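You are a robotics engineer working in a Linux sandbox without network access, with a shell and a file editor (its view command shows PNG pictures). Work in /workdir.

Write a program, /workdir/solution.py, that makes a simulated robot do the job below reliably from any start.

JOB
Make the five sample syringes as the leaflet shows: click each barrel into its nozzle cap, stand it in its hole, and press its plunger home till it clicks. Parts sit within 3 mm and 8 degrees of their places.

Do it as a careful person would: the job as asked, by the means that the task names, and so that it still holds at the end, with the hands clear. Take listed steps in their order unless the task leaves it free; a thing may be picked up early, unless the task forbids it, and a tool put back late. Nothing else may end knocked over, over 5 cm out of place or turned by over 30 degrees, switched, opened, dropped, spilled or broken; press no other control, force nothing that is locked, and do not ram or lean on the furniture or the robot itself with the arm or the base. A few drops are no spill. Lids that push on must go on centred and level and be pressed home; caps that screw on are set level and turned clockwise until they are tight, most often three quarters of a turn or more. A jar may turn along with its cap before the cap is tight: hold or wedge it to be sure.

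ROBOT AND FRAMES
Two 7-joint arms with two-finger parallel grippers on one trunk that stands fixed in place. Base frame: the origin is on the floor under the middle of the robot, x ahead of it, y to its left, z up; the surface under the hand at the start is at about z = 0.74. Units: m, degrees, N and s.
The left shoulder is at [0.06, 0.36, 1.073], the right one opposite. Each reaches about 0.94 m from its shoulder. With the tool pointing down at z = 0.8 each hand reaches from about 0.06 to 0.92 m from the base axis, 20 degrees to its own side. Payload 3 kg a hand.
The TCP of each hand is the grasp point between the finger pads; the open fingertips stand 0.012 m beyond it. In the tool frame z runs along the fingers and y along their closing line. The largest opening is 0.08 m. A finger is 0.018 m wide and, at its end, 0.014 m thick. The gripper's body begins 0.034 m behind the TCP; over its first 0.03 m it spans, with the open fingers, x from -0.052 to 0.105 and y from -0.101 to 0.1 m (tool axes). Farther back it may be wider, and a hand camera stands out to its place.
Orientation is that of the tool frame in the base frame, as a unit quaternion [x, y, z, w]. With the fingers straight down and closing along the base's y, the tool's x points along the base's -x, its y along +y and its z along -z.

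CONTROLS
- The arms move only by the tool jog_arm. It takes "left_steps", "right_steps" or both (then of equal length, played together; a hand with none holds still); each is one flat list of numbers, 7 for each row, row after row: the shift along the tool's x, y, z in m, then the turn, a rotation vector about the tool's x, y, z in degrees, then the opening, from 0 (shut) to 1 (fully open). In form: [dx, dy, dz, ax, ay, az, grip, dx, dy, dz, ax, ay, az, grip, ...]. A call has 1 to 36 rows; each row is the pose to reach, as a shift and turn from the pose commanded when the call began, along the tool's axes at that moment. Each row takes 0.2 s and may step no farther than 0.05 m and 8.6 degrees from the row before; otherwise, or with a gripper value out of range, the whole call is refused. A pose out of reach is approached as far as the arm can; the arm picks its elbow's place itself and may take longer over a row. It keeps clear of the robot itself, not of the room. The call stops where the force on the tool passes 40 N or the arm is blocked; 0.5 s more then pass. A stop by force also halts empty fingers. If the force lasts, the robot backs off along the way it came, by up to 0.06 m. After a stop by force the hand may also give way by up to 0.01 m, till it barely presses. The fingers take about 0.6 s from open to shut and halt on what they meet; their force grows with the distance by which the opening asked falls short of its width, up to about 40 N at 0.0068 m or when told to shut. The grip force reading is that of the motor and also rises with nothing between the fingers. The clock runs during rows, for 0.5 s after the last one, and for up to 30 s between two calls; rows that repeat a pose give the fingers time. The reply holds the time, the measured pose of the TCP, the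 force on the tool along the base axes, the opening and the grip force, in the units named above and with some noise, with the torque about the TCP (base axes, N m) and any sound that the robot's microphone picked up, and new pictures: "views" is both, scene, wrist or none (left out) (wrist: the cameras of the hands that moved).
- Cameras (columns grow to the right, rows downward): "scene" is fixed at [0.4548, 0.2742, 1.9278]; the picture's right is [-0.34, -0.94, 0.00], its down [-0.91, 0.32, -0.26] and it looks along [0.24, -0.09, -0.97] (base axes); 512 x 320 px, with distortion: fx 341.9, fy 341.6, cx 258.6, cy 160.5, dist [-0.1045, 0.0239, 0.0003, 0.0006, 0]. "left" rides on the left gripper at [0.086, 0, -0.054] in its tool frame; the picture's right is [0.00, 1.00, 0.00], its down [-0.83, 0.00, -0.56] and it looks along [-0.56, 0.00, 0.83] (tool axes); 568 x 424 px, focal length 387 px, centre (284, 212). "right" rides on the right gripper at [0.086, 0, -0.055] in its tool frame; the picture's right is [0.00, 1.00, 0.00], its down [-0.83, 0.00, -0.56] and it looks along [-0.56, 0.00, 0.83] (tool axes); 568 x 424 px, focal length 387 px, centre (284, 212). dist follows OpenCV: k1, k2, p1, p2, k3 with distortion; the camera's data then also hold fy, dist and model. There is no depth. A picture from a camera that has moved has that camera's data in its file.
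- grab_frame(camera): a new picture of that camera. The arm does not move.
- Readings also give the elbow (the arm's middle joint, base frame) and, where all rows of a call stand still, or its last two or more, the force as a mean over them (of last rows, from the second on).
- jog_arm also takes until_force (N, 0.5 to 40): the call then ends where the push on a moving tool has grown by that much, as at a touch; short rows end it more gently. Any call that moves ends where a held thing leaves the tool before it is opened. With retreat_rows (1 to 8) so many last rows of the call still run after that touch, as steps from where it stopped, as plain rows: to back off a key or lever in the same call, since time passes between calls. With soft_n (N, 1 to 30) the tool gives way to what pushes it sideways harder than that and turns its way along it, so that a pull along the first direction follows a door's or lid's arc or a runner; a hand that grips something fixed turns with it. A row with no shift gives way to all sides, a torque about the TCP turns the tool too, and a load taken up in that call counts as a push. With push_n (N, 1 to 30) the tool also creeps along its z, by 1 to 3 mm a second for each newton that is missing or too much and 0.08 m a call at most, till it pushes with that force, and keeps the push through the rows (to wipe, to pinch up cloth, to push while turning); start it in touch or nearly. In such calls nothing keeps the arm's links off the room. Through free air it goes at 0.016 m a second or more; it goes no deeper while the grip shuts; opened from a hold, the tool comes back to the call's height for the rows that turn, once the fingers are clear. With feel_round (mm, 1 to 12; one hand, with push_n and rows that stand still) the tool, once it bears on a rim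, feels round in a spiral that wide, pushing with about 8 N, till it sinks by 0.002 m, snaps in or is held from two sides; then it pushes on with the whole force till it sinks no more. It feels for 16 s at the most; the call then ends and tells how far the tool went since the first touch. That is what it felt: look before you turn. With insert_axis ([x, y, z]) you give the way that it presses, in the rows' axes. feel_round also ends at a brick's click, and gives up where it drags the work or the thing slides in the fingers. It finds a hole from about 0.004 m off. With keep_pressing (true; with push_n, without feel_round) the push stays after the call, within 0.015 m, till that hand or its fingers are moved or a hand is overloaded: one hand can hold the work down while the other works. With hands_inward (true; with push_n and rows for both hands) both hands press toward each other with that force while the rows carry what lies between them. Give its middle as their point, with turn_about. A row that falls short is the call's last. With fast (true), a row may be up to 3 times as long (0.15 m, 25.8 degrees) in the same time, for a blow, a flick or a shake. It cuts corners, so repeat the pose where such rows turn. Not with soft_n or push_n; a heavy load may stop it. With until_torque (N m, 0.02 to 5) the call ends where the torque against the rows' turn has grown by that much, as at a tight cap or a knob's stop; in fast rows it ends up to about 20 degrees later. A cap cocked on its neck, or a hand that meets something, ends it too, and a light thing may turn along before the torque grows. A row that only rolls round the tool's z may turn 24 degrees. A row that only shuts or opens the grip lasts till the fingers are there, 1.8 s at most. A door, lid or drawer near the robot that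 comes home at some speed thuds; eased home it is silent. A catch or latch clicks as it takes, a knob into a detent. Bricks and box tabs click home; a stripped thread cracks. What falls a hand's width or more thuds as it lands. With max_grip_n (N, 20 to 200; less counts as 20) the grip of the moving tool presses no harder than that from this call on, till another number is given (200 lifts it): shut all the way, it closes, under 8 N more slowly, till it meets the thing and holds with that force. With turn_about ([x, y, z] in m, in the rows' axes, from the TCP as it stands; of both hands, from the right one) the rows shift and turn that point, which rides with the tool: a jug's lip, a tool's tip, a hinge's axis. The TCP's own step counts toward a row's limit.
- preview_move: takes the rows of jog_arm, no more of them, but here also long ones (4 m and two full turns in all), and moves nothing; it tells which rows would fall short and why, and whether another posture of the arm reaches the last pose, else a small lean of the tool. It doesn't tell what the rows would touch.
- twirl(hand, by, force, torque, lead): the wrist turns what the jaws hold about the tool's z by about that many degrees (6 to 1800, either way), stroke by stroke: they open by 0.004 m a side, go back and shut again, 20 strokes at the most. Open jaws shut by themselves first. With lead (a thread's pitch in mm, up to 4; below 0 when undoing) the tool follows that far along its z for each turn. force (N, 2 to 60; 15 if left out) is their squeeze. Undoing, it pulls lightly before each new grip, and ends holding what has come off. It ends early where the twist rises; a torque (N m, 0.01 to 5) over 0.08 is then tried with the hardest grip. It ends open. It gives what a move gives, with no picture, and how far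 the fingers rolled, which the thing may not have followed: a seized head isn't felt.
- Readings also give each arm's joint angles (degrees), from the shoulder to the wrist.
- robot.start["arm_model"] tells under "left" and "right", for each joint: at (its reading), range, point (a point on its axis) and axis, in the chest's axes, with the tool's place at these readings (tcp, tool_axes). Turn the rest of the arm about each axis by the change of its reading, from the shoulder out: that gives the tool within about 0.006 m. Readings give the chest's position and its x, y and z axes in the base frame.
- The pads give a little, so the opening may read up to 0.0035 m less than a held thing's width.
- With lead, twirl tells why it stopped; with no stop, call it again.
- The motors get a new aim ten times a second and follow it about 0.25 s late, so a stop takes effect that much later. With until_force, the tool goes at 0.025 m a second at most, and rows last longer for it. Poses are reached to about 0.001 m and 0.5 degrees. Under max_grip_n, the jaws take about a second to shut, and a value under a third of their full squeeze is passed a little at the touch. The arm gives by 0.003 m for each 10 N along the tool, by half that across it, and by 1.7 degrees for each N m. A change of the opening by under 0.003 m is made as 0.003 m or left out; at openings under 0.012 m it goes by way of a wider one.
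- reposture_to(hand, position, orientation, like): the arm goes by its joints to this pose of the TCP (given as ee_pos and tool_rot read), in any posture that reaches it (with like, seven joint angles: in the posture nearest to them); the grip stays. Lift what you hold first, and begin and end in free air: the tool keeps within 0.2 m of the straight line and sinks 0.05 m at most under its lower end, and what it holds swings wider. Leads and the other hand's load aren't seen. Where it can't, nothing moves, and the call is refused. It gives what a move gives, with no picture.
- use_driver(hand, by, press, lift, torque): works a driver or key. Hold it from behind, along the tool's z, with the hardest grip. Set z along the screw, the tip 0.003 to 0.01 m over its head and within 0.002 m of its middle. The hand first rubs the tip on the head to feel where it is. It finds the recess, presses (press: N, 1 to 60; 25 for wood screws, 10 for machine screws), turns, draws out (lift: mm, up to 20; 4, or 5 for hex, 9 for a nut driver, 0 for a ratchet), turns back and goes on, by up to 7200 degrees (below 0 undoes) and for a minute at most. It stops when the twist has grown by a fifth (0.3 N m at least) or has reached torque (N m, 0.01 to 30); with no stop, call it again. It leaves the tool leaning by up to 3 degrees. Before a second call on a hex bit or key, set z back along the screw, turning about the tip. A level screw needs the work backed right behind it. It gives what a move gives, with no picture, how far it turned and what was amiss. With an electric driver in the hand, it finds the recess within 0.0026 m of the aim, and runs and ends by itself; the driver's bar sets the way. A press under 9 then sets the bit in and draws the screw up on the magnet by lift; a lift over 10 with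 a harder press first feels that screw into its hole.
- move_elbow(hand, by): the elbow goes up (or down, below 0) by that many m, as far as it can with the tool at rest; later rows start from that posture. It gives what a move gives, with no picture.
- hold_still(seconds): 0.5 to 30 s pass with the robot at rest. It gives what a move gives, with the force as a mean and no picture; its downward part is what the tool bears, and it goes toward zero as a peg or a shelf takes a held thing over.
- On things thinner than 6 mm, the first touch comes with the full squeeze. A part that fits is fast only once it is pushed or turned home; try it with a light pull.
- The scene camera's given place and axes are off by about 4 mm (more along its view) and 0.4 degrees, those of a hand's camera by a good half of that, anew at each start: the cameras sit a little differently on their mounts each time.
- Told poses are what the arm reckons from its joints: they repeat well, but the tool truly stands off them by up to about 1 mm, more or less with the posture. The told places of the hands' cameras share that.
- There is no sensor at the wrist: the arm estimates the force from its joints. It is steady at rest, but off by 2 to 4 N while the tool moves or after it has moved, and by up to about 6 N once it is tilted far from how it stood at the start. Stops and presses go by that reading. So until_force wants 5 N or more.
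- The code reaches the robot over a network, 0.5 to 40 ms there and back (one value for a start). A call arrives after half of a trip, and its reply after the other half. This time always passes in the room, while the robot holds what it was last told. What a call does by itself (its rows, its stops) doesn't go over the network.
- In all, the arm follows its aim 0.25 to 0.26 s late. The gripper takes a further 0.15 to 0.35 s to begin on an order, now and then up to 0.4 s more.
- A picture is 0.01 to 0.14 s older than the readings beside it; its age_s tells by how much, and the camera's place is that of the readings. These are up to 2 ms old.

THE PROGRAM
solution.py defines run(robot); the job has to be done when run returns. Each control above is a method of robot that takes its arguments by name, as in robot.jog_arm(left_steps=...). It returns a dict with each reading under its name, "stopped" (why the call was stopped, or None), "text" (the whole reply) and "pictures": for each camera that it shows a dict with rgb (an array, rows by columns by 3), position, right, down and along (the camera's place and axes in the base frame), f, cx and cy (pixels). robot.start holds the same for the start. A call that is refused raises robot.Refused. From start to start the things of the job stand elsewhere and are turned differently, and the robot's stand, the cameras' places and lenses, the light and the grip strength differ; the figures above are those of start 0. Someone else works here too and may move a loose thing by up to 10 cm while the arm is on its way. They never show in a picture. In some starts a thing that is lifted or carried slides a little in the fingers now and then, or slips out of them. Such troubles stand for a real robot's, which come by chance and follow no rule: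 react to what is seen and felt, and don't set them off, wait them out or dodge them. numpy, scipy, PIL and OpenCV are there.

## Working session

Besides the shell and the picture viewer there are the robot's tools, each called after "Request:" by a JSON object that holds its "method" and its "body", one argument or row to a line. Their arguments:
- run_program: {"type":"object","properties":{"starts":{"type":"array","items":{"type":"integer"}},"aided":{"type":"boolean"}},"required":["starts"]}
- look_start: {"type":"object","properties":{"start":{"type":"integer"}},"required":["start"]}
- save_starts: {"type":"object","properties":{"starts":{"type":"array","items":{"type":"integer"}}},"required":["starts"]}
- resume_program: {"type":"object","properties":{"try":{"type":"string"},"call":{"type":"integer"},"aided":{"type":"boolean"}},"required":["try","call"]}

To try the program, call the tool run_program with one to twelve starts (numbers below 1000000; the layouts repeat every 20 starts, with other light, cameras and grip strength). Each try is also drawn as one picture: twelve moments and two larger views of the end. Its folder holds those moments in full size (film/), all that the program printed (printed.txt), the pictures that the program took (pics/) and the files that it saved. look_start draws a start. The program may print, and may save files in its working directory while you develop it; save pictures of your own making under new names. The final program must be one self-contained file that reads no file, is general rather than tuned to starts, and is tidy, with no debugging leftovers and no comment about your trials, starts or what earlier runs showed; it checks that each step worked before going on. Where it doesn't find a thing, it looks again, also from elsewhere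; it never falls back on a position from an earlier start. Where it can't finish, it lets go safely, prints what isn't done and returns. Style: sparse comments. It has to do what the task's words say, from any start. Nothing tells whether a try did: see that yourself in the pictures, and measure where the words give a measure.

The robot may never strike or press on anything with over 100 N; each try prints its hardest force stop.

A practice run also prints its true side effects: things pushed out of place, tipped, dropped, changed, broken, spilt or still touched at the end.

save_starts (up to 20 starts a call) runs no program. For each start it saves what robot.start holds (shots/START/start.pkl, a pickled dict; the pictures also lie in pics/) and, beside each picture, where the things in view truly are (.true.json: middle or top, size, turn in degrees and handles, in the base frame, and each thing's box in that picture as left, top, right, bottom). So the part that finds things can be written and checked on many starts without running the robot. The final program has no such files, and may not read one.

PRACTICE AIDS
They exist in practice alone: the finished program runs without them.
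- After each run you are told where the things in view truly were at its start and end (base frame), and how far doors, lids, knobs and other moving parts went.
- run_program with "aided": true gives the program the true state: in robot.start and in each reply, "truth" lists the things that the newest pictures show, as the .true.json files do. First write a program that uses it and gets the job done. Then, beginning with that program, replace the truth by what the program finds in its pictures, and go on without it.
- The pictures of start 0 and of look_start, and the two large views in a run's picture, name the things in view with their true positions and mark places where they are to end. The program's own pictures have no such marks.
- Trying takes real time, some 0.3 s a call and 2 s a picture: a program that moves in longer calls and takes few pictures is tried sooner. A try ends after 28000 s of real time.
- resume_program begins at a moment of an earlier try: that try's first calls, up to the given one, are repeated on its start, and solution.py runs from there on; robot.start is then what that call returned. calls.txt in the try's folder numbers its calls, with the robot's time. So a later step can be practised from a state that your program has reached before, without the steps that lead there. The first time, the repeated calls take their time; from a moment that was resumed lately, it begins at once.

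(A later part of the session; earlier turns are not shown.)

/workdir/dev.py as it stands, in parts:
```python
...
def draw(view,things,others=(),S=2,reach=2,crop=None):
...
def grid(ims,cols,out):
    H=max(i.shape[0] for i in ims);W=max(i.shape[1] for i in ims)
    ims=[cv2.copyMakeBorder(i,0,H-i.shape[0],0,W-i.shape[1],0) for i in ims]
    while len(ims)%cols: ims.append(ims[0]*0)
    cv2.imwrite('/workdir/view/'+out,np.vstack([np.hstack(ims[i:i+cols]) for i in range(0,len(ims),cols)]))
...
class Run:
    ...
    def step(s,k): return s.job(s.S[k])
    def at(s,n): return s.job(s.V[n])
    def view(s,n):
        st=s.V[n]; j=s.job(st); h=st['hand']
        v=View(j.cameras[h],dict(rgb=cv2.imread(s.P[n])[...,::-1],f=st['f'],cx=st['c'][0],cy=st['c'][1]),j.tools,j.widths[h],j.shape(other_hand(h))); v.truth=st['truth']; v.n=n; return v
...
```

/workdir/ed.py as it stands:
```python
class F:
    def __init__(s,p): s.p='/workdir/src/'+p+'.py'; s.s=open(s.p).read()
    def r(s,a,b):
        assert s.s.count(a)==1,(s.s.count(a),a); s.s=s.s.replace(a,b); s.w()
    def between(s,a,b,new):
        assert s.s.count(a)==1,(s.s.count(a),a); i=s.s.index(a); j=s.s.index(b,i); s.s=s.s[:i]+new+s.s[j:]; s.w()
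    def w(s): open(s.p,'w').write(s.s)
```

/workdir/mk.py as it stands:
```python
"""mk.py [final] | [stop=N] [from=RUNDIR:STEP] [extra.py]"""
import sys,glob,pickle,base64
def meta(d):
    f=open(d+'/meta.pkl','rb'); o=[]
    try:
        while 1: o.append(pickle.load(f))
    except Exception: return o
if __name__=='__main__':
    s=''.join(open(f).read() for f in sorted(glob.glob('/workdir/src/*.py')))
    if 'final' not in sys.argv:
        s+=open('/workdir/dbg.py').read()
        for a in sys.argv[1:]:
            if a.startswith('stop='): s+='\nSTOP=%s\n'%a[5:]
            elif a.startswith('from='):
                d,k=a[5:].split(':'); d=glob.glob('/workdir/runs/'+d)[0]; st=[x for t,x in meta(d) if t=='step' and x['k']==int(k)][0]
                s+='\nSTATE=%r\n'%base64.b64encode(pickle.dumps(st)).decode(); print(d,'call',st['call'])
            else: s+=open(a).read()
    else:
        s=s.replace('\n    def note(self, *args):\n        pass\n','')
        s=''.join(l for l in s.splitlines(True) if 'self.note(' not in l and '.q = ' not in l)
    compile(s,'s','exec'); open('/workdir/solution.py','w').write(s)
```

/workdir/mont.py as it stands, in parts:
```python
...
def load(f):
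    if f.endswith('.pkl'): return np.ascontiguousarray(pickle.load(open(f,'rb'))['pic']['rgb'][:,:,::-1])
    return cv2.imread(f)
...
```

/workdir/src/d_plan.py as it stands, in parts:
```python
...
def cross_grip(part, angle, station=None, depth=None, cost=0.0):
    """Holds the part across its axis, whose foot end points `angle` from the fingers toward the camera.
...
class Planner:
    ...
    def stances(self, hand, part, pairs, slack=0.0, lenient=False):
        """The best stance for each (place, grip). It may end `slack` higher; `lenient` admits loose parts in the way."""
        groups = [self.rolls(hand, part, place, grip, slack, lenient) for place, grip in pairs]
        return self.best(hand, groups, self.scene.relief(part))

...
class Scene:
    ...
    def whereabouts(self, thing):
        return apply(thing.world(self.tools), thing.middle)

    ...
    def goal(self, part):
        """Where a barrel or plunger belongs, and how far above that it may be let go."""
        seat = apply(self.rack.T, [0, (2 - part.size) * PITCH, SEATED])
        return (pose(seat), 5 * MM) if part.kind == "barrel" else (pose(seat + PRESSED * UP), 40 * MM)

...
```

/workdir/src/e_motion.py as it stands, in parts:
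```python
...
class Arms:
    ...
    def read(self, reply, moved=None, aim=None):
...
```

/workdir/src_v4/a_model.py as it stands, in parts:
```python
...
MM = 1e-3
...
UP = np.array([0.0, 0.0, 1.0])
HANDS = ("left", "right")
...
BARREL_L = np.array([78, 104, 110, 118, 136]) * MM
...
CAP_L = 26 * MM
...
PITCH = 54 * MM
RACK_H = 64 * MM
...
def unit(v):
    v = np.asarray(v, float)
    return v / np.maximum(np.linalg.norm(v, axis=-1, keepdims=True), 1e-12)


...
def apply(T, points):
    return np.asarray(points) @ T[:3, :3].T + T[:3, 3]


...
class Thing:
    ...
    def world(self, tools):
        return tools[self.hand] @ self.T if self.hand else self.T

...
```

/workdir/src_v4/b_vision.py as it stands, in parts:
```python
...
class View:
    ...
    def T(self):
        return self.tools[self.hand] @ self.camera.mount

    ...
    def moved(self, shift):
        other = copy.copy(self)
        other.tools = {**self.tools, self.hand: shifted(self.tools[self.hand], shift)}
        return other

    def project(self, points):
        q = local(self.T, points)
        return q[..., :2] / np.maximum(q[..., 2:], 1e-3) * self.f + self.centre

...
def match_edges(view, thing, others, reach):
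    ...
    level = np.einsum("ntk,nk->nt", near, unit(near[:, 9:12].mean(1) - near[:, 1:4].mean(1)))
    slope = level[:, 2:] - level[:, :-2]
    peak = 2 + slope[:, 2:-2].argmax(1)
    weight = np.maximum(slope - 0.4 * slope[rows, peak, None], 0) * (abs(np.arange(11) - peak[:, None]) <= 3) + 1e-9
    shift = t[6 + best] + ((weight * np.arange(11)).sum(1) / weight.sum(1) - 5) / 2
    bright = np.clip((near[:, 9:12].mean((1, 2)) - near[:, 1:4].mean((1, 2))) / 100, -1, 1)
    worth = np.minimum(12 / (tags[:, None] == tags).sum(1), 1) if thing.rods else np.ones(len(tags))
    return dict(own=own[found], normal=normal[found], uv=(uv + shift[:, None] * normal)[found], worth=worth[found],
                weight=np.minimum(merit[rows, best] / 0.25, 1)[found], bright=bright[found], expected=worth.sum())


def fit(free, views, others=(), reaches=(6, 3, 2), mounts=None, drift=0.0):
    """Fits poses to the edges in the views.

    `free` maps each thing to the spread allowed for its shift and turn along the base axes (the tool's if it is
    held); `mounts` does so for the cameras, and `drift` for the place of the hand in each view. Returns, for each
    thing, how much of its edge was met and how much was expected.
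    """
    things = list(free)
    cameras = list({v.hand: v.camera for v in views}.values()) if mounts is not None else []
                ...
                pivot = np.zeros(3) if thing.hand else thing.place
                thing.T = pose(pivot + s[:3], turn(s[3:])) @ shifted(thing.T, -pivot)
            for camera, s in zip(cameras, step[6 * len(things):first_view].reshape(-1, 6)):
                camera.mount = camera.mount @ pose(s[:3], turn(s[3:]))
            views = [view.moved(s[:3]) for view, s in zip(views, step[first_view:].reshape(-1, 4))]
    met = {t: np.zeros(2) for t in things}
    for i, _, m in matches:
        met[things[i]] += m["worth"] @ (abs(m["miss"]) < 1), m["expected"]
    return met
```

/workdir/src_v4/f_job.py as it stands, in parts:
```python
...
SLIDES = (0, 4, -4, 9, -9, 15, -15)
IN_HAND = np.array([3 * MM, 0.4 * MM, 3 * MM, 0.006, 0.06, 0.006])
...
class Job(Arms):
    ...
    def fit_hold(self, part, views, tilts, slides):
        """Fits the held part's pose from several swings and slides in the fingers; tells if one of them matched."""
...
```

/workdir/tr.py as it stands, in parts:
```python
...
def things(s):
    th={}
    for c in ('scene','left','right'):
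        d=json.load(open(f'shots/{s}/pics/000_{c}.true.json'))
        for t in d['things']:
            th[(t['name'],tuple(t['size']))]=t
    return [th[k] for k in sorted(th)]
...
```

```bash
cd /workdir && export OMP_NUM_THREADS=1 && cat dev.py sv.py; cat > t4.py <<'E'
from dev import *
R=Run('022_start609')
j=R.step(2); b=j.by['10 ml barrel']; c=j.by['10 ml cap']
j1=R.step(1); print('before',j1.by['10 ml cap'].T[:3,3],'after',c.T[:3,3])
ims=[]
for n in (20,21,22,24,25,26):
    v=R.view(n); print(n,[(t['name'],t['centre'],t['tilt']) for t in R.V[n]['truth'] if abs(t['centre'][1]-.13)<.04 and abs(t['centre'][0]-.74)<.03])
    im=draw(v,[b,c],j.scene.known); u=(v.project(c.place+.02*UP)*2).astype(int); u=np.clip(u,170,[1136-170,848-170])
    ims.append(cv2.resize(im[u[1]-170:u[1]+170,u[0]-170:u[0]+170],None,fx=1.6,fy=1.6))
grid(ims,3,'a.png')
E
python t4.py
```

```text
import glob,pickle,time
for _f in sorted(glob.glob('/workdir/src/*.py')): exec(compile(open(_f).read(),_f,'exec'))
np.set_printoptions(precision=3,suppress=True,linewidth=170)
def cams(s):
    st=pickle.load(open(f'/workdir/shots/{s}/start.pkl','rb')); return {h:Camera(h,st['pictures'][h]) for h in HANDS}
def loadview(f,cameras):
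    d=pickle.load(open(f,'rb')); l=d['last']
    tools={h:pose(l[h+'_ee_pos'],Rotation.from_quat(l[h+'_tool_rot']).as_matrix()) for h in HANDS}
    hand=min(HANDS,key=lambda h:np.linalg.norm(apply(tools[h],[.086,0,-.054])-d['pic']['position']))
    v=View(cameras[hand],d['pic'],tools,l[hand+'_width'],[]); v.truth=d.get('truth'); v.name=f.split('/')[-1]
    return v
SURVEYS={int(d.split('start')[1]):d for d in glob.glob('/workdir/runs/00[78]_*')}
def survey(s):
    c=cams(s); return [loadview(f'{SURVEYS[s]}/s{n:02d}.pkl',c) for n in range(16)]
NAMES=['five','ten','twenty','thirty','sixty']
def true_things(L):
    out={}
    for t in L:
        c=np.array(t['centre']); n=t['name']; tl=np.radians(t['tilt']); d=heading(t['yaw']+90)*np.sin(tl)+UP*np.cos(tl)
        if n=='plunger': th=make_plunger(np.argmin(abs(PLUNGER_L-t['size'][2])))
        elif n=='nozzle cap': th=make_cap([12,13,14,16,17].index(round(t['size'][0]*1e3)))
        elif 'millil' in n: th=make_barrel(NAMES.index(n.split()[0]))
        elif 'holder' not in n: continue
        else:
            th=[h for h in make_holders() if h.kind==n][0]; th.T=pose([*c[:2],.74],about(UP,t['yaw']+90)); out[n]=th
            if 'cap' in n: r=make_rack(); r.T=pose([c[0]+.13,c[1],.74]); out['rack']=r
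            continue
        th.T=pose(c-d*t['size'][2]/2,frame(d)); out[str(th)]=th
    return out
def draw(view,things,others=(),S=2,reach=2,crop=None):
    im=cv2.resize(view.rgb[:,:,::-1].astype(np.uint8),None,fx=S,fy=S,interpolation=cv2.INTER_CUBIC)
    for t in things:
        m=match_edges(view,t,others,reach)
        if not m: continue
        P=view.project(apply(t.world(view.tools),m['own']))
        for a,b in zip(P,m['uv']):
            cv2.circle(im,tuple(((b+.5)*S).astype(int)),1,(0,255,0) if np.linalg.norm(a-b)<1 else (255,0,255),-1)
            cv2.circle(im,tuple(((a+.5)*S).astype(int)),0,(0,0,255),-1)
    return im
def grid(ims,cols,out):
    H=max(i.shape[0] for i in ims);W=max(i.shape[1] for i in ims)
    ims=[cv2.copyMakeBorder(i,0,H-i.shape[0],0,W-i.shape[1],0) for i in ims]
    while len(ims)%cols: ims.append(ims[0]*0)
    cv2.imwrite('/workdir/view/'+out,np.vstack([np.hstack(ims[i:i+cols]) for i in range(0,len(ims),cols)]))
def all_things(): return [make_rack()]+make_holders()+[make_leaflet()]+[mk(i) for mk in(make_plunger,make_barrel,make_cap) for i in range(5)]
def found(s):
    F=pickle.load(open(f'/workdir/view/found{s}.pkl','rb')); return [t.at(F[str(t)]) for t in all_things() if str(t) in F]
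PAL=np.array([(60,60,255),(255,120,50),(60,220,255),(80,220,80),(30,130,255),(255,255,255),(0,0,0),(60,60,60),(0,0,0),(110,70,40)],np.uint8)
def crops(V,p,R=40,S=3):
    o=[]
    for v in V:
        uv=v.project(p)
        if v.shows(uv,-20): o.append(cv2.resize(np.vstack([cv2.getRectSubPix(a,(2*R,2*R),tuple(uv.round()+.5)) for a in(v.rgb[...,::-1].astype(np.uint8),PAL[v.surfaces])]),None,fx=S,fy=S,interpolation=0))
    return o
from mk import meta
exec(open('/workdir/dbg.py').read().split('BaseJob=Job')[0])
class Run:
    def __init__(s,d):
        s.d=glob.glob('/workdir/runs/'+d)[0]; M=meta(s.d); s.V=[x for t,x in M if t=='view']; s.S={x['k']:x for t,x in M if t=='step'}
        s.P=[p for p in sorted(glob.glob(s.d+'/pics/*.png'),key=lambda p:int(p.split('/')[-1].split('_')[0])) if '/000_' not in p]
    def job(s,st):
        class R: Refused=KeyError
        R.start={'chest position':st['chest'],'chest axes':np.eye(3),'arm_model':st['model'],'pictures':{h:{'rgb':np.full((424,568,3),100)} for h in HANDS}}
        for h in HANDS: R.start.update({h+'_ee_pos':st['tools'][h][:3,3],h+'_tool_rot':Rotation.from_matrix(st['tools'][h][:3,:3]).as_quat(),h+'_width':st['widths'][h],h+'_joint angles':st['joints'][h]})
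        j=Job(R); load_scene(j.scene,st['scene']); j.grip=st['grip'] and Grip(*st['grip']); j.destination=st['dest']
        for h in HANDS: j.cameras[h].mount,j.cameras[h].gain=st['cams'][h]
        j.by={str(t):t for t in j.scene.things}; return j
    def step(s,k): return s.job(s.S[k])
    def at(s,n): return s.job(s.V[n])
    def view(s,n):
        st=s.V[n]; j=s.job(st); h=st['hand']
        v=View(j.cameras[h],dict(rgb=cv2.imread(s.P[n])[...,::-1],f=st['f'],cx=st['c'][0],cy=st['c'][1]),j.tools,j.widths[h],j.shape(other_hand(h))); v.truth=st['truth']; v.n=n; return v
def overlay(v,things,S=1):
    im=cv2.resize(v.rgb[:,:,::-1].astype(np.uint8),None,fx=S,fy=S,interpolation=cv2.INTER_CUBIC)
    for t in things:
        T=t.world(v.tools); p=apply(T,outline(t,local(T,v.eye),.002)[0]); p=p[unhidden(p,v.eye,things,v.tools)]
        for a in v.project(p):
            if abs(a).max()<2000: cv2.circle(im,tuple(((a+.5)*S).astype(int).tolist()),0 if S<1.5 else 1,(255,0,255),-1)
    cv2.putText(im,str(v.n),(4,16),0,.55,(0,255,255),1); return im
def topview(things,c,R=.17,N=400,extra=()):
    g=np.linspace(R,-R,N); P=np.dstack([*np.meshgrid(c[0]+g,c[1]+g,indexing='ij'),np.full((N,N),.74)]).reshape(-1,3); eye=np.array([c[0],c[1],50.])
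    rays=unit(P-eye); d,o,s=cast(list(things)+list(extra),None,eye,rays); z=eye[2]+d*rays[:,2]
    im=(LOOKS[s,:3]*LOOKS[s,3:]*255*np.clip(.8+(z[:,None]-.74)*5,0,1.3)).clip(0,255).reshape(N,N,3)[...,::-1].astype(np.uint8).copy(); return im
from dev import *
import sys
o=[]
for a in sys.argv[1:]:
    if '_' in a: R=Run(a)
    else: o.append(overlay(R.view(int(a)),R.at(int(a)).scene.known))
grid(o,2 if len(o)<5 else 3,'a.png')
before [0.741 0.13  0.74 ] after [0.739 0.128 0.741]
20 [('nozzle cap', [0.74, 0.13, 0.753], 0), ('ten millilitre barrel', [0.742, 0.129, 0.827], 3)]
21 [('nozzle cap', [0.74, 0.13, 0.753], 0), ('ten millilitre barrel', [0.742, 0.129, 0.827], 3)]
22 [('nozzle cap', [0.74, 0.13, 0.753], 0), ('ten millilitre barrel', [0.742, 0.129, 0.827], 3)]
24 [('nozzle cap', [0.722, 0.159, 0.747], 90), ('ten millilitre barrel', [0.74, 0.126, 0.829], 2)]
25 [('nozzle cap', [0.722, 0.159, 0.747], 90), ('ten millilitre barrel', [0.74, 0.126, 0.828], 2)]
26 [('nozzle cap', [0.722, 0.159, 0.747], 90), ('ten millilitre barrel', [0.74, 0.126, 0.828], 2)]
```

View /workdir/view/a.png

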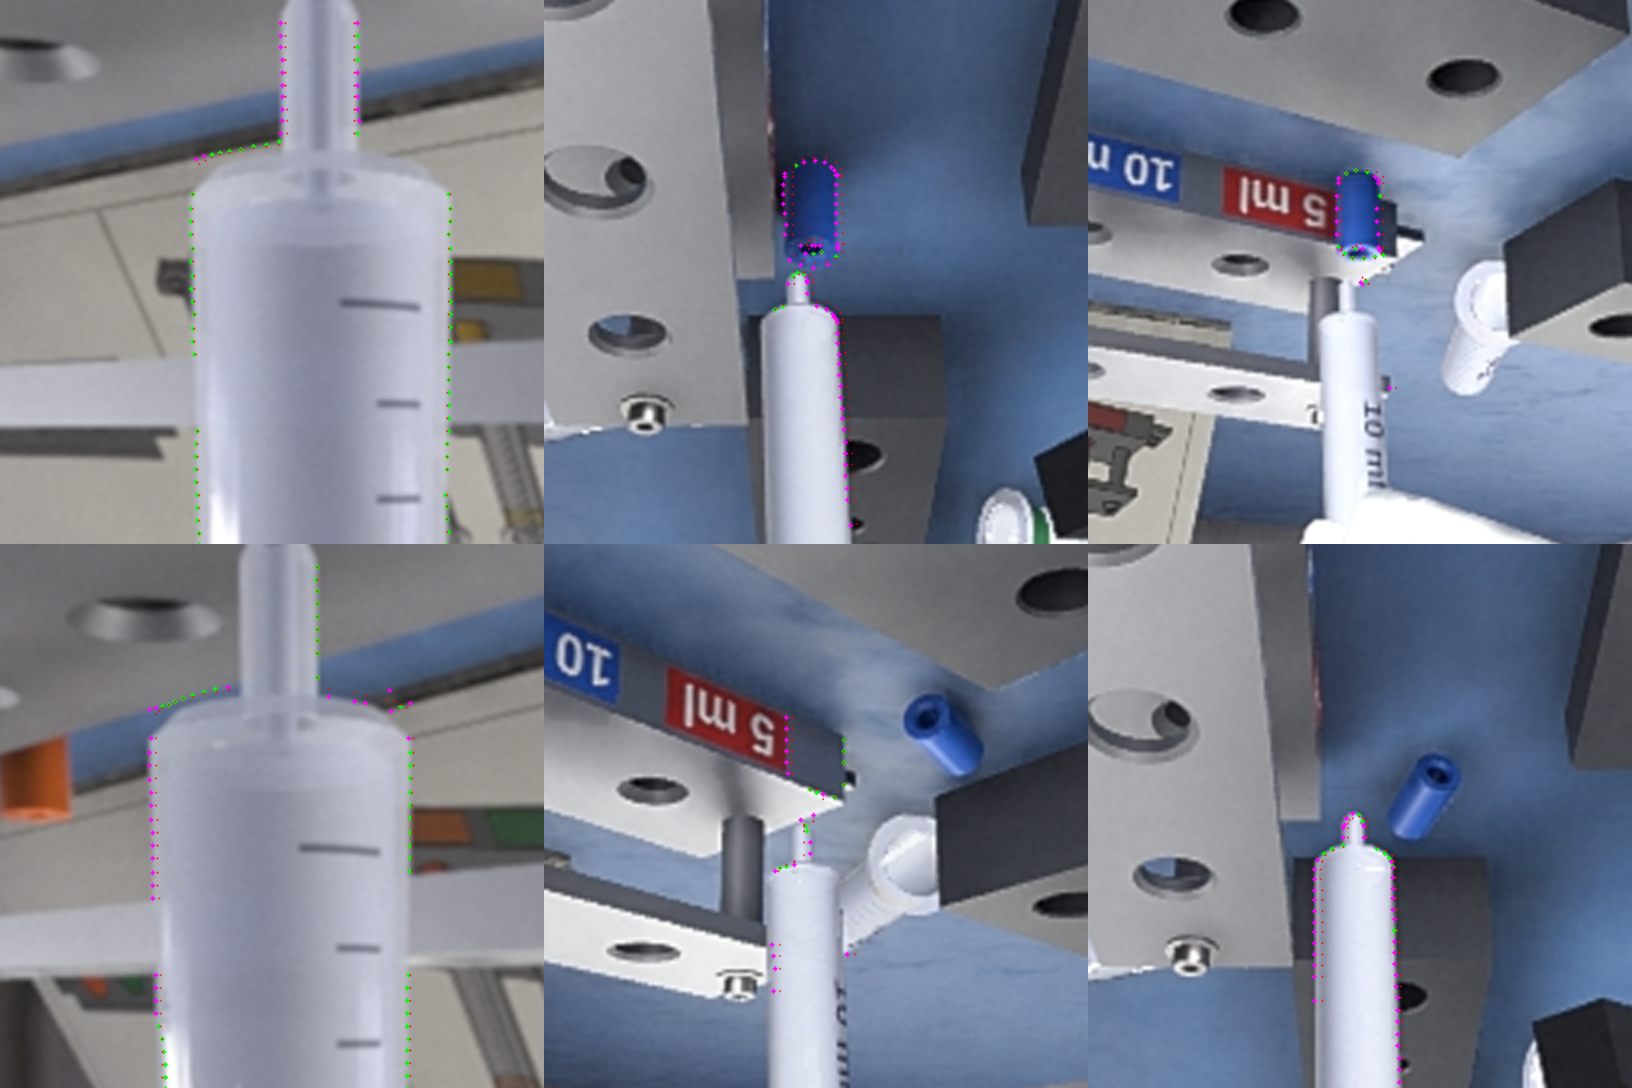

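```bash
cd /workdir && export OMP_NUM_THREADS=1 && cat > t5.py <<'E'
from dev import *
import dev,inspect
src=open('src/b_vision.py').read(); src=src[src.index('def fit('):].replace('    return met','    fit2.views=views; fit2.m=matches; fit2.total=total\n    return met').replace('def fit(','def fit2(')
exec(src,dev.__dict__); fit2=dev.fit2
R=Run('022_start609')
j=R.at(22); b=j.by['10 ml barrel']; c=j.by['10 ml cap']; V=[R.view(n) for n in (20,21,22)]
print('tip',b.world(j.tools)[:3,3]*1e3,b.world(j.tools)[:3,2],'cap',c.T[:3,3]*1e3,'mid',j.scene.whereabouts(b)*1e3)
ims=[]
def show(V):
  for v in V[1:]:
    im=draw(v,[b,c],j.scene.known,4,7); u=(v.project(c.place+.03*UP)*4).astype(int); u=np.clip(u,300,[2272-300,1696-300])
    ims.append(im[u[1]-300:u[1]+300,u[0]-200:u[0]+200])
show(V)
j.fit_hold(b,V,[0],SLIDES); print('tip',b.world(j.tools)[:3,3]*1e3)
print(fit2({b:IN_HAND,c:[2*MM,2*MM,1*MM,0,0,0]},V,j.scene.known,(7,4,2,2),drift=[0,MM,MM]))
print('tip',b.world(j.tools)[:3,3]*1e3,'cap',c.T[:3,3]*1e3,fit2.total[12:].reshape(-1,4)*1e3)
for i,k,m in fit2.m: print(i,k,round(m['worth']@(abs(m['miss'])<1)),round(m['expected']),len(m['miss']))
show(fit2.views); grid(ims,4,'a.png')
E
python t5.py
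```

```text
tip [740.664 130.304 775.903] [ 0.001 -0.004  1.   ] cap [740.664 130.047 740.   ] mid [740.707 130.11  827.753]
tip [742.188 129.319 774.512]
{<dev.Thing object at 0x7f8a30a20b90>: array([ 88.912, 123.   ]), <dev.Thing object at 0x7f8a30128160>: array([59., 73.])}
tip [742.153 129.358 774.483] cap [738.719 128.257 740.55 ] [[   0.       0.       0.    -489.887]
 [  -1.755   -0.035   -1.208 -310.597]
 [  -0.667    0.949   -0.184  -93.231]]
0 0 40 54 165
0 1 47 47 77
0 2 2 22 11
1 1 38 38 42
1 2 21 35 30
```

View /workdir/view/a.png

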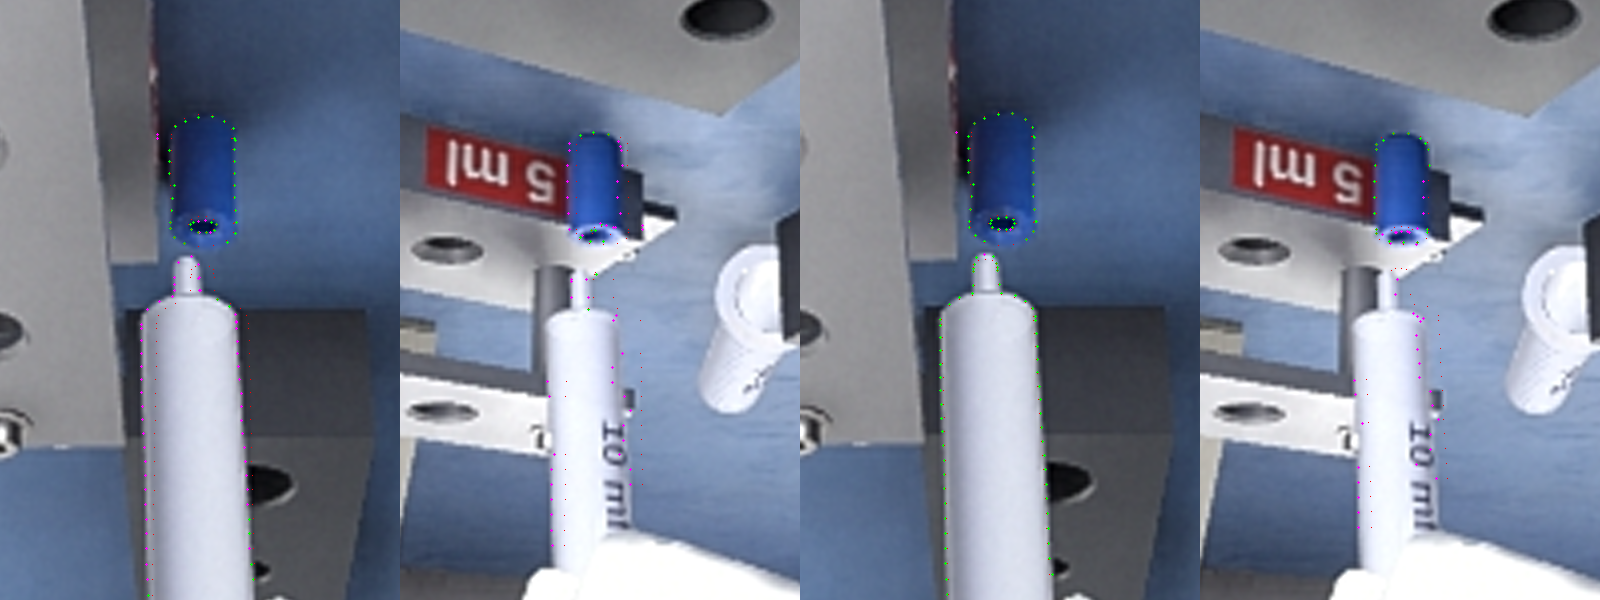

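```bash
cd /workdir && export OMP_NUM_THREADS=1 && python - <<'E'
from ed import F
f=F('b_vision')
f.r('''    met = {t: np.zeros(2) for t in things}
    for i, _, m in matches:
        met[things[i]] += m["worth"] @ (abs(m["miss"]) < 1), m["expected"]
''','''    met = collections.defaultdict(lambda: np.zeros(2))
    for i, j, m in matches:
        met[things[i], j] += m["worth"] @ (abs(m["miss"]) < 1), m["expected"]
        met[things[i]] += met[things[i], j]
''')
f.r('''    thing, how much of its edge was met and how much was expected.''','''    thing and each (thing, index of a view), how much of its edge was met and how much was expected.''')
F('a_model').r('import copy\n','import collections\nimport copy\n')
E
cat > t6.py <<'E'
from dev import *
import re,sys
from multiprocessing import Pool
LOOSE={"cap": [2 * MM, 2 * MM, 1 * MM, 0, 0, 0], "rack": [1 * MM] * 3 + [0, 0, 0.003], "barrel": [1 * MM] * 3 + [0.012, 0.012, 0]}
def reg(view,part,target,known):
    def score(v):
        p,t=copy.copy(part),target.at(target.T)
        m=fit({p:np.zeros(6)},[v],[k for k in known if k is not part],(3,2),drift=1*MM)
        return m[p][0]
    C=[view.moved(s*MM*view.T[:3,0]) for s in (0,-2,2,-4,4)]
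    S=[score(v)-c for v,c in zip(C,(0,2,2,4,4))]; return C[int(np.argmax(S))],(0,-2,2,-4,4)[int(np.argmax(S))]
def one(d):
    R=Run(d); out=[]
    for m in re.finditer(r'  line (\d+ ml \w+) (rack|\d+ ml \w+) \[([\d, ]+)\]',open(R.d+'/log.txt').read()):
        ns=eval('['+m[3]+']'); rec=dict(run=d,p=m[1],t=m[2],ns=ns)
        for mode in (0,1):
            j=R.at(ns[-1]); p,t=j.by[m[1]],j.by[m[2]]; p.T=p.T.copy(); V=[R.view(n) for n in ns]
            mouth={'cap':CAP_L*UP,'rack':[0,(2-p.size)*PITCH,RACK_H],'barrel':BARREL_L[p.size]*UP}[t.kind]
            j.fit_hold(p,V,[0],SLIDES)
            if mode:
                r=[reg(v,p,t,j.scene.known) for v in V[1:]]; V=V[:1]+[x[0] for x in r]; rec['sh']=[x[1] for x in r]
            met=fit({p:IN_HAND,t:LOOSE[t.kind]},V,j.scene.known,(7,4,2,2),drift=[MM*(v.hand!=p.hand) for v in V])
            M=apply(t.T,mouth)
            rec[mode]=dict(off=(apply(p.world(j.tools),p.foot*UP)-M)*1e3,met=np.array([[*met[p,k],*met[t,k]] for k in range(len(V))]),side=np.array([unit(np.cross(UP,v.eye-M))[:2]/np.linalg.norm(v.eye-M) for v in V]))
        out.append(rec)
    return out
if __name__=='__main__':
    D=[d.split('/')[-1] for d in sorted(glob.glob('runs/019_*')+glob.glob('runs/02[012]_*'))]
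    with Pool(2) as P: pickle.dump(sum(P.map(one,D),[]),open('view/lines.pkl','wb'))
E
time python t6.py
```

```text
Still running in the background as job /tmp/bash_jobs.1000/caaaafa98171 (pid 7661).
```

```bash
cd /workdir && cat > t7.py <<'E'
import pickle,numpy as np
np.set_printoptions(precision=1,suppress=True,linewidth=200)
L=pickle.load(open('view/lines.pkl','rb')); print(len(L))
def info(r):
    m=r['met']; a,b=m[:,0]**2/(m[:,1]+4),m[:,2]**2/(m[:,3]+4); w=a*b/(a+b+1e-6); S=r['side']; return np.sqrt(max(np.linalg.eigvalsh(S.T@(S*w[:,None]))[0],0))
for k in ('cap','rack','barrel'):
    X=[r for r in L if r['t'].endswith(k)]; print(k,len(X),'info',np.percentile([info(r[0]) for r in X],[0,1,3,10,25,50]),np.percentile([info(r[1]) for r in X],[0,1,3,10,25,50]))
for r in sorted(L,key=lambda r:-np.linalg.norm((r[0]['off']-r[1]['off'])[:2]))[:14]:
    print(r['run'],r['p'],r['t'],r['ns'],r['sh'],r[1]['off']-r[0]['off'],round(info(r[0]),1),round(info(r[1]),1),r[0]['met'].round().astype(int).tolist(),r[1]['met'][:,::2].round().astype(int).tolist())
print()
for r in sorted(L,key=lambda r:info(r[1]))[:14]:
    print(r['run'],r['p'],r['t'],r['ns'],r['sh'],r[1]['off']-r[0]['off'],round(info(r[0]),1),round(info(r[1]),1),r[1]['met'].round().astype(int).tolist())
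E
python t7.py
```

```text
545
cap 187 info [ 0.   2.9  4.3  6.6  9.  11.2] [ 0.   3.3  4.3  6.6  9.  11. ]
rack 182 info [ 5.9  6.2  8.1 10.4 16.1 18.8] [ 5.9  6.3  8.1 10.7 16.1 18.8]
barrel 176 info [2.9 3.3 4.8 5.9 7.  8.7] [2.9 3.3 4.9 6.  7.  8.8]
022_start609 10 ml barrel 10 ml cap [20, 21, 22] [0, 2] [ 0.1 -1.9  1.1] 0.7 4.2 [[40, 54, 0, 0], [47, 47, 38, 38], [2, 22, 21, 35]] [[40, 0], [47, 38], [11, 19]]
021_start509 30 ml plunger 30 ml barrel [155, 156, 157] [-2, 0] [-1. -0. -0.] 4.6 6.6 [[24, 33, 0, 4], [8, 23, 78, 85], [14, 25, 87, 96]] [[24, 0], [14, 73], [16, 88]]
019_start313 60 ml plunger 60 ml barrel [106, 107, 108] [2, 0] [-0.7  0.   0.1] 8.0 9.5 [[19, 25, 3, 6], [11, 25, 79, 81], [14, 24, 94, 96]] [[19, 5], [11, 76], [14, 94]]
020_start402 60 ml barrel rack [30, 31, 32] [2, 2] [-0.6 -0.3  0.1] 8.2 11.0 [[34, 36, 0, 0], [19, 48, 42, 108], [79, 91, 194, 217]] [[36, 0], [29, 46], [81, 197]]
021_start507 5 ml plunger 5 ml barrel [148, 149] [-2] [ 0.5 -0.2 -0. ] 5.2 5.8 [[20, 37, 36, 66], [10, 32, 47, 56]] [[22, 36], [11, 47]]
021_start509 30 ml barrel 30 ml cap [76, 77] [-2] [-0.3  0.1  0.4] 6.4 6.5 [[55, 60, 34, 36], [25, 46, 14, 20]] [[55, 34], [27, 14]]
022_start609 10 ml barrel 10 ml cap [24, 25, 26] [2, 0] [ 0.3 -0.1 -0.2] 0.0 0.0 [[34, 54, 0, 0], [46, 63, 5, 37], [53, 54, 0, 38]] [[38, 0], [48, 5], [53, 0]]
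021_start501 10 ml barrel 10 ml cap [80, 81, 82] [2, 0] [ 0.2  0.2 -0.1] 10.6 10.9 [[17, 38, 0, 0], [48, 66, 28, 34], [56, 61, 37, 38]] [[23, 0], [53, 28], [56, 37]]
020_start416 30 ml barrel 30 ml cap [80, 81, 82] [2, 0] [ 0.  -0.3  0.1] 6.9 6.9 [[50, 54, 0, 0], [41, 58, 29, 33], [63, 64, 32, 38]] [[49, 0], [42, 29], [63, 32]]
021_start500 30 ml barrel rack [110, 111, 112] [0, -2] [-0.2 -0.1  0. ] 19.6 19.6 [[38, 38, 11, 11], [71, 89, 175, 221], [58, 84, 79, 109]] [[38, 11], [71, 177], [56, 80]]
021_start503 60 ml barrel rack [76, 77, 78] [0, -2] [-0.1  0.2 -0.1] 10.0 10.3 [[36, 36, 0, 0], [41, 46, 80, 112], [34, 57, 143, 172]] [[36, 0], [41, 79], [35, 142]]
021_start517 60 ml barrel 60 ml cap [82, 83, 84] [-2, 0] [-0.2 -0.1  0. ] 10.7 10.7 [[36, 36, 0, 0], [35, 70, 38, 39], [63, 64, 33, 33]] [[36, 0], [35, 38], [63, 33]]
021_start500 10 ml barrel 10 ml cap [50, 51] [-2] [-0.2  0.1  0.2] 6.2 6.2 [[51, 55, 34, 36], [36, 48, 17, 35]] [[52, 34], [37, 17]]
020_start405 60 ml plunger 60 ml barrel [137, 138] [-2] [0.1 0.1 0.2] 11.9 12.6 [[24, 33, 32, 36], [18, 27, 99, 99]] [[26, 35], [19, 97]]

022_start609 10 ml barrel 10 ml cap [24, 25, 26] [2, 0] [ 0.3 -0.1 -0.2] 0.0 0.0 [[38, 54, 0, 0], [48, 63, 5, 37], [53, 54, 0, 38]]
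020_start406 10 ml plunger 10 ml barrel [108, 109] [0] [0. 0. 0.] 2.9 2.9 [[22, 28, 33, 54], [4, 15, 67, 79]]
020_start402 5 ml plunger 5 ml barrel [110, 111] [0] [0. 0. 0.] 3.0 3.0 [[24, 25, 33, 40], [8, 10, 32, 43]]
021_start507 30 ml barrel 30 ml cap [32, 33, 34] [0, 0] [0. 0. 0.] 3.3 3.3 [[54, 60, 0, 0], [59, 82, 29, 40], [48, 63, 20, 29]]
020_start410 30 ml barrel 30 ml cap [22, 23, 24] [0, 0] [0. 0. 0.] 3.3 3.3 [[31, 36, 0, 0], [55, 58, 31, 33], [15, 19, 10, 13]]
020_start411 5 ml plunger 5 ml barrel [142, 143] [0] [0. 0. 0.] 3.4 3.4 [[22, 34, 69, 72], [5, 18, 68, 75]]
020_start411 30 ml barrel 30 ml cap [106, 107, 108] [0, 0] [0. 0. 0.] 3.7 3.7 [[52, 62, 0, 0], [33, 35, 19, 23], [40, 52, 22, 23]]
021_start509 60 ml barrel 60 ml cap [43, 44, 45] [0, 0] [0. 0. 0.] 4.1 4.1 [[35, 36, 0, 0], [72, 75, 39, 39], [52, 57, 26, 27]]
022_start609 10 ml barrel 10 ml cap [20, 21, 22] [0, 2] [ 0.1 -1.9  1.1] 0.7 4.2 [[40, 54, 0, 0], [47, 47, 38, 38], [11, 22, 19, 31]]
020_start409 60 ml barrel 60 ml cap [54, 55, 56] [0, 0] [0. 0. 0.] 4.4 4.4 [[29, 36, 0, 0], [73, 73, 40, 40], [53, 57, 28, 28]]
019_start308 5 ml plunger 5 ml barrel [106, 107] [0] [0. 0. 0.] 4.4 4.4 [[26, 27, 23, 44], [9, 17, 70, 89]]
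022_start609 60 ml barrel 60 ml cap [59, 60, 61] [0, 0] [0. 0. 0.] 4.4 4.4 [[33, 36, 0, 0], [66, 70, 39, 41], [52, 58, 29, 29]]
021_start509 10 ml barrel 10 ml cap [25, 26, 27] [0, 0] [0. 0. 0.] 4.8 4.8 [[41, 54, 0, 0], [43, 45, 35, 38], [14, 25, 24, 32]]
021_start515 20 ml plunger 20 ml barrel [149, 150] [0] [0. 0. 0.] 4.8 4.8 [[27, 30, 36, 37], [20, 29, 49, 54]]
```

```bash
cd /workdir && export OMP_NUM_THREADS=1 && cat > t8.py <<'E'
from dev import *
R=Run('022_start609')
for k in (30,38,42,44,46,48,49,50,53):
    j=R.step(k); s=j.scene; print(k,s.rack.T[:3,3]*1e3,round(np.degrees(s.rack.T[1,0]),2),*[((b.T[:2,3]-s.goal(b)[0][:2,3])*1e3).round(1) for b in s.barrels if b.T is not None and not b.hand])
W=[]
for d in sorted(glob.glob('runs/019_*')+glob.glob('runs/02[012]_*')):
    R=Run(d[5:]); w=0; rk=[]
    for k in list(R.S)[::2]:
        s=R.step(k).scene; rk.append([*s.rack.T[:3,3]*1e3,np.degrees(s.rack.T[1,0])])
        for b in s.barrels+s.plungers:
            if b.T is not None and not b.hand:
                o=np.linalg.norm(b.T[:2,3]-s.goal(b)[0][:2,3])*1e3
                if o<10: w=max(w,o)
    print(d[5:],round(w,1),np.ptp(rk,axis=0).round(1),end=' | ')
E
python t8.py
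```

```text
30 [779.221   1.214 739.533] -0.1 [ 2.1 -0.7] [ 0.9 -1. ] [ 1.9 -0.8] [ 1.9 -0.1] [ 1.5 -0.2]
38 [780.282   1.345 739.533] 0.02 [ 1.2 -0.9] [-0.  -1.1] [ 0.8 -0.9] [ 0.9 -0.2] [ 0.2 -0.4]
42 [780.282   1.345 739.533] 0.02 [ 0.4 -1.6] [-0.  -1.1] [ 0.8 -0.9] [ 0.9 -0.2] [ 0.2 -0.4]
44 [780.282   1.345 739.533] 0.02 [ 0.4 -1.6] [-0.  -1.1] [ 0.8 -0.9] [ 0.9 -0.2] [ 0.2 -0.4]
46 [780.282   1.345 739.533] 0.02 [ 0.4 -1.6] [-0.  -1.1] [ 0.9 -1.2] [ 0.9 -0.2] [ 0.2 -0.4]
48 [780.282   1.345 739.533] 0.02 [ 0.4 -1.6] [ 0.1 -2.1] [ 0.9 -1.2] [ 0.9 -0.2] [ 0.2 -0.4]
49 [780.282   1.345 739.533] 0.02 [ 0.4 -1.6] [ 0.1 -2.1] [ 0.9 -1.2] [ 0.9 -0.2] [ 0.2 -0.4]
50 [777.088  -0.21  739.533] 0.07 [ 3.7 -0. ] [ 3.3 -0.5] [4.1 0.3] [2.7 0.4] [ 2.1 -0.4]
53 [777.088  -0.21  739.533] 0.07 [ 3.7 -0. ] [ 3.3 -0.5] [4.1 0.3] [2.7 0.4] [ 2.1 -0.4]
019_start219 1.9 [1.7 1.9 0.6 0.3] | 019_start300 1.6 [0.6 1.6 0.9 0.2] | 019_start301 2.2 [2.2 2.1 1.1 0.4] | 019_start304 2.2 [2.  2.9 1.  0.5] | 019_start306 1.8 [2.3 2.7 1.9 0.6] | 019_start308 1.5 [0.7 1.4 0.8 0.2] | 019_start313 2.4 [1.1 0.7 0.7 0.2] | 019_start314 1.8 [0.8 1.5 0.4 0.2] | 019_start315 2.6 [2.  2.4 0.8 0.2] | 019_start317 1.6 [1.  1.8 1.  0.1] | 020_start402 4.1 [1.7 1.5 1.3 0.4] | 020_start403 1.7 [0.5 0.8 0.4 0.2] | 020_start405 2.8 [1.9 2.1 2.1 0.3] | 020_start406 2.4 [3.1 3.  1.1 0.9] | 020_start407 1.9 [1.5 1.5 0.5 0.2] | 020_start409 2.5 [1.  2.9 0.7 0.2] | 020_start410 1.6 [0.5 1.9 0.9 0.1] | 020_start411 1.3 [1.2 1.4 0.6 0.4] | 020_start412 2.6 [1.8 2.5 0.7 0.2] | 020_start416 2.5 [1.7 2.4 0.9 0.2] | 020_start418 1.4 [1.4 1.5 1.1 0.3] | 020_start419 2.1 [1.6 2.  0.6 0.4] | 021_start500 2.5 [3.3 3.1 1.  0.2] | 021_start501 1.4 [1.9 1.5 0.9 0.3] | 021_start503 1.6 [0.8 1.2 0.9 0.1] | 021_start507 1.5 [0.9 1.8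 1.5 0.2] | 021_start509 3.1 [2.5 3.2 0.7 0.3] | 021_start512 2.9 [2.3 0.8 0.9 0.4] | 021_start515 2.0 [1.5 2.3 0.9 0.2] | 021_start517 3.7 [1.9 2.3 0.6 0.5] | 022_start600 3.9 [1.  4.6 1.2 0.2] | 022_start603 1.5 [1.  1.2 0.4 0.4] | 022_start607 1.8 [1.  3.4 0.7 0.3] | 022_start609 4.1 [4.2 2.9 0.9 0.5] | 022_start612 2.1 [1.3 1.6 1.3 0.4] | 022_start615 2.0 [1.1 1.5 0.4 0.4] | 
```

```bash
cd /workdir && export OMP_NUM_THREADS=1 && cat > t2c.py <<'E'
from dev import *
import time
for n,name in(('022_start609','60 ml plunger'),('022_start612','10 ml plunger'),('021_start515','30 ml plunger'),('021_start509','20 ml plunger')):
    R=Run(n); L=open(R.d+'/log.txt').read().split('STEP ')
    k=int([b for b in L if 'no way to take the '+name in b][0].split()[0]); j=R.step(k); p=j.by[name]; print(n,k,p.place,p.T[:3,2])
    G=[cross_grip(p,side*a,s*p.top,cost=s) for side in (1,-1) for a in range(26,155,8) for s in (.12,.2,.8,.88)]
    t=time.time();F=[s for h in HANDS for s in j.planner.stances(h,p,[(p.T,g) for g in G],lenient=True) if s]
    F.sort(key=lambda s:s.cost); print('  ',len(F),[(s.hand,round(float(s.cost),1),round(s.grip.angle),s.grip.cost) for s in F[:8]],round(time.time()-t,1))
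E
python t2c.py; grep -n -A22 "INJECT pinch" runs/022_start609/log.txt runs/022_start603/log.txt | cut -d/ -f3- | cut -c1-190
```

```text
022_start609 49 [ 0.833 -0.122  0.757] [0.254 0.967 0.013]
   4 [('right', 5.4, 114, 0.12), ('right', 5.4, 122, 0.12), ('right', 5.5, -122, 0.12), ('right', 5.5, -114, 0.12)] 0.9
022_start612 39 [ 1.007 -0.343  0.751] [ 0.753 -0.656  0.057]
   0 [] 0.3
021_start515 43 [ 0.912 -0.212  0.754] [-0.8    0.599  0.036]
   0 [] 0.5
021_start509 56 [ 0.995 -0.353  0.752] [0.974 0.224 0.037]
   0 [] 0.4
log.txt:669:INJECT pinch 30 ml plunger
log.txt-670-      c679 rep r [ 625.2 -171.3  916.2] F [0.6, -0.8, 1.5] w 0.0799   
log.txt-671-      pic 126 right
log.txt-672-      c682 rep r [ 606.2 -173.1 1017. ] F [0.4, -0.7, -0.5] w 0.0799   
log.txt-673-      c683 rep r [ 596.6 -174.4  828.2] F [-0.9, 0.1, 0.7] w 0.0799   
log.txt-674-      pic 127 right
log.txt-675-      c686 rep r [ 597.2 -173.3  833.7] F [-0.9, -0.1, 0.3] w 0.0799   
log.txt-676-      c687 jog r [ 596.6 -173.9  833.6] F [-1.3, -0.4, 0.9] w 0.0247   
log.txt-677-      c688 jog r [ 596.9 -173.9  794.3] F [-1.6, -0.5, 1.6] w 0.0247 5  
log.txt-678-      c689 jog r [ 596.6 -174.1  784.3] F [-0.2, -0.3, 0.0] w 0.0247 5  
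log.txt-679-      c690 jog r [ 597.1 -173.9  784.5] F [-0.2, -0.4, 0.0] w 0.0   
log.txt-680-      c691 jog r [ 597.1 -173.9  784.5] F [-0.3, -0.4, 0.0] w 0.013   
log.txt-681-      c692 jog r [ 597.  -174.   799.5] F [-0.4, 0.3, -0.6] w 0.013   
log.txt-682-      c693 jog r [ 597.1 -173.7  822.7] F [-0.5, -0.3, -1.5] w 0.013   
log.txt-683-      c694 jog r [ 597.  -173.7  822.8] F [-0.5, -0.2, -1.3] w 0.0799   
log.txt-684-  SETBACK the fingers did not close on the 30 ml plunger
log.txt-685-STEP 34 call 694 clock 1168.5 cpu 254 held None
log.txt-686-  plan 1.0 30 ml plunger left 45 [ 0.65  -0.162  0.758] 
log.txt-687-      c695 rep r [ 419.5 -420.5 1099.8] F [0.2, -0.9, 0.8] w 0.0799   
log.txt-688-      c696 rep l [ 624.1 -161.1  917.9] F [0.6, 2.2, 1.0] w 0.0799   
log.txt-689-      pic 128 left
log.txt-690-      c699 rep r [ 340.1 -539.8 1120.1] F [0.0, -0.7, -1.2] w 0.0799   
log.txt-691-      c700 rep l [ 609.7 -166.7  906.3] F [2.4, 0.2, -1.0] w 0.0799   
--
log.txt:664:INJECT pinch 60 ml plunger
log.txt-665-      c672 rep r [ 533.1 -184.1  916.8] F [0.2, -0.2, 0.1] w 0.0801   
log.txt-666-      pic 122 right
log.txt-667-      c675 rep r [ 514.1 -221.7  915.3] F [1.4, 0.5, -0.7] w 0.0801   
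log.txt-668-      c676 rep r [ 514.2 -221.7  824.6] F [2.3, 0.2, 0.4] w 0.0801   
log.txt-669-      pic 123 right
log.txt-670-      c679 jog r [ 514.1 -221.6  824.8] F [2.7, 0.2, -0.1] w 0.025   
log.txt-671-      c680 jog r [ 514.1 -221.9  790.1] F [0.8, -0.1, 1.9] w 0.025 5  
log.txt-672-      c681 jog r [ 514.1 -222.   783.5] F [0.3, -1.0, 1.1] w 0.025 5  stopped in row 5 (right hand): the force on the tool changed by as much as was asked; the commanded pose now
log.txt-673-      c683 jog r [ 514.2 -222.   783.6] F [-0.2, -0.6, 1.0] w 0.0027   
log.txt-674-      c684 jog r [ 514.  -221.9  811.7] F [0.5, -0.3, -0.8] w 0.0027   
log.txt-675-STEP 35 call 684 clock 1087.8 cpu 195 held 60 ml plunger
log.txt-676-      c685 rep r [ 564.5 -209.8  943.6] F [1.3, 0.1, -0.4] w 0.0027   
log.txt-677-      c686 rep r [ 682.  -451.5  984.7] F [0.3, 0.6, -0.7] w 0.0027   
log.txt-678-      c687 rep r [ 682.2 -450.4  825. ] F [0.7, 0.3, 1.7] w 0.0027   
log.txt-679-      c688 jog r [ 682.1 -450.7  790.7] F [1.3, 0.6, 2.0] w 0.0027 6  
log.txt-680-      c689 jog r [ 681.6 -451.1  786.7] F [1.8, 0.2, 1.6] w 0.0027 6  stopped in row 5 (right hand): the force on the tool changed by as much as was asked; the commanded pose now
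log.txt-681-      c691 jog r [ 681.5 -450.9  786.7] F [1.8, 0.2, 1.9] w 0.0027 6  stopped in row 3 (right hand): the force on the tool changed by as much as was asked; the commanded pose now
log.txt-682-      c693 jog r [ 681.1 -450.1  786.8] F [2.1, 0.2, 1.1] w 0.0138   
log.txt-683-      c694 jog r [ 681.1 -450.1  801.4] F [1.4, 1.2, 0.5] w 0.0138   
log.txt-684-      c695 jog r [ 681.3 -450.7  819. ] F [-0.4, 0.9, 0.1] w 0.0138   
log.txt-685-      c696 jog r [ 681.2 -450.9  819.1] F [-0.5, 0.9, 0.1] w 0.0794   
log.txt-686-      c697 rep r [ 681.6 -451.4  908.7] F [1.6, 0.0, -0.9] w 0.0794   
```

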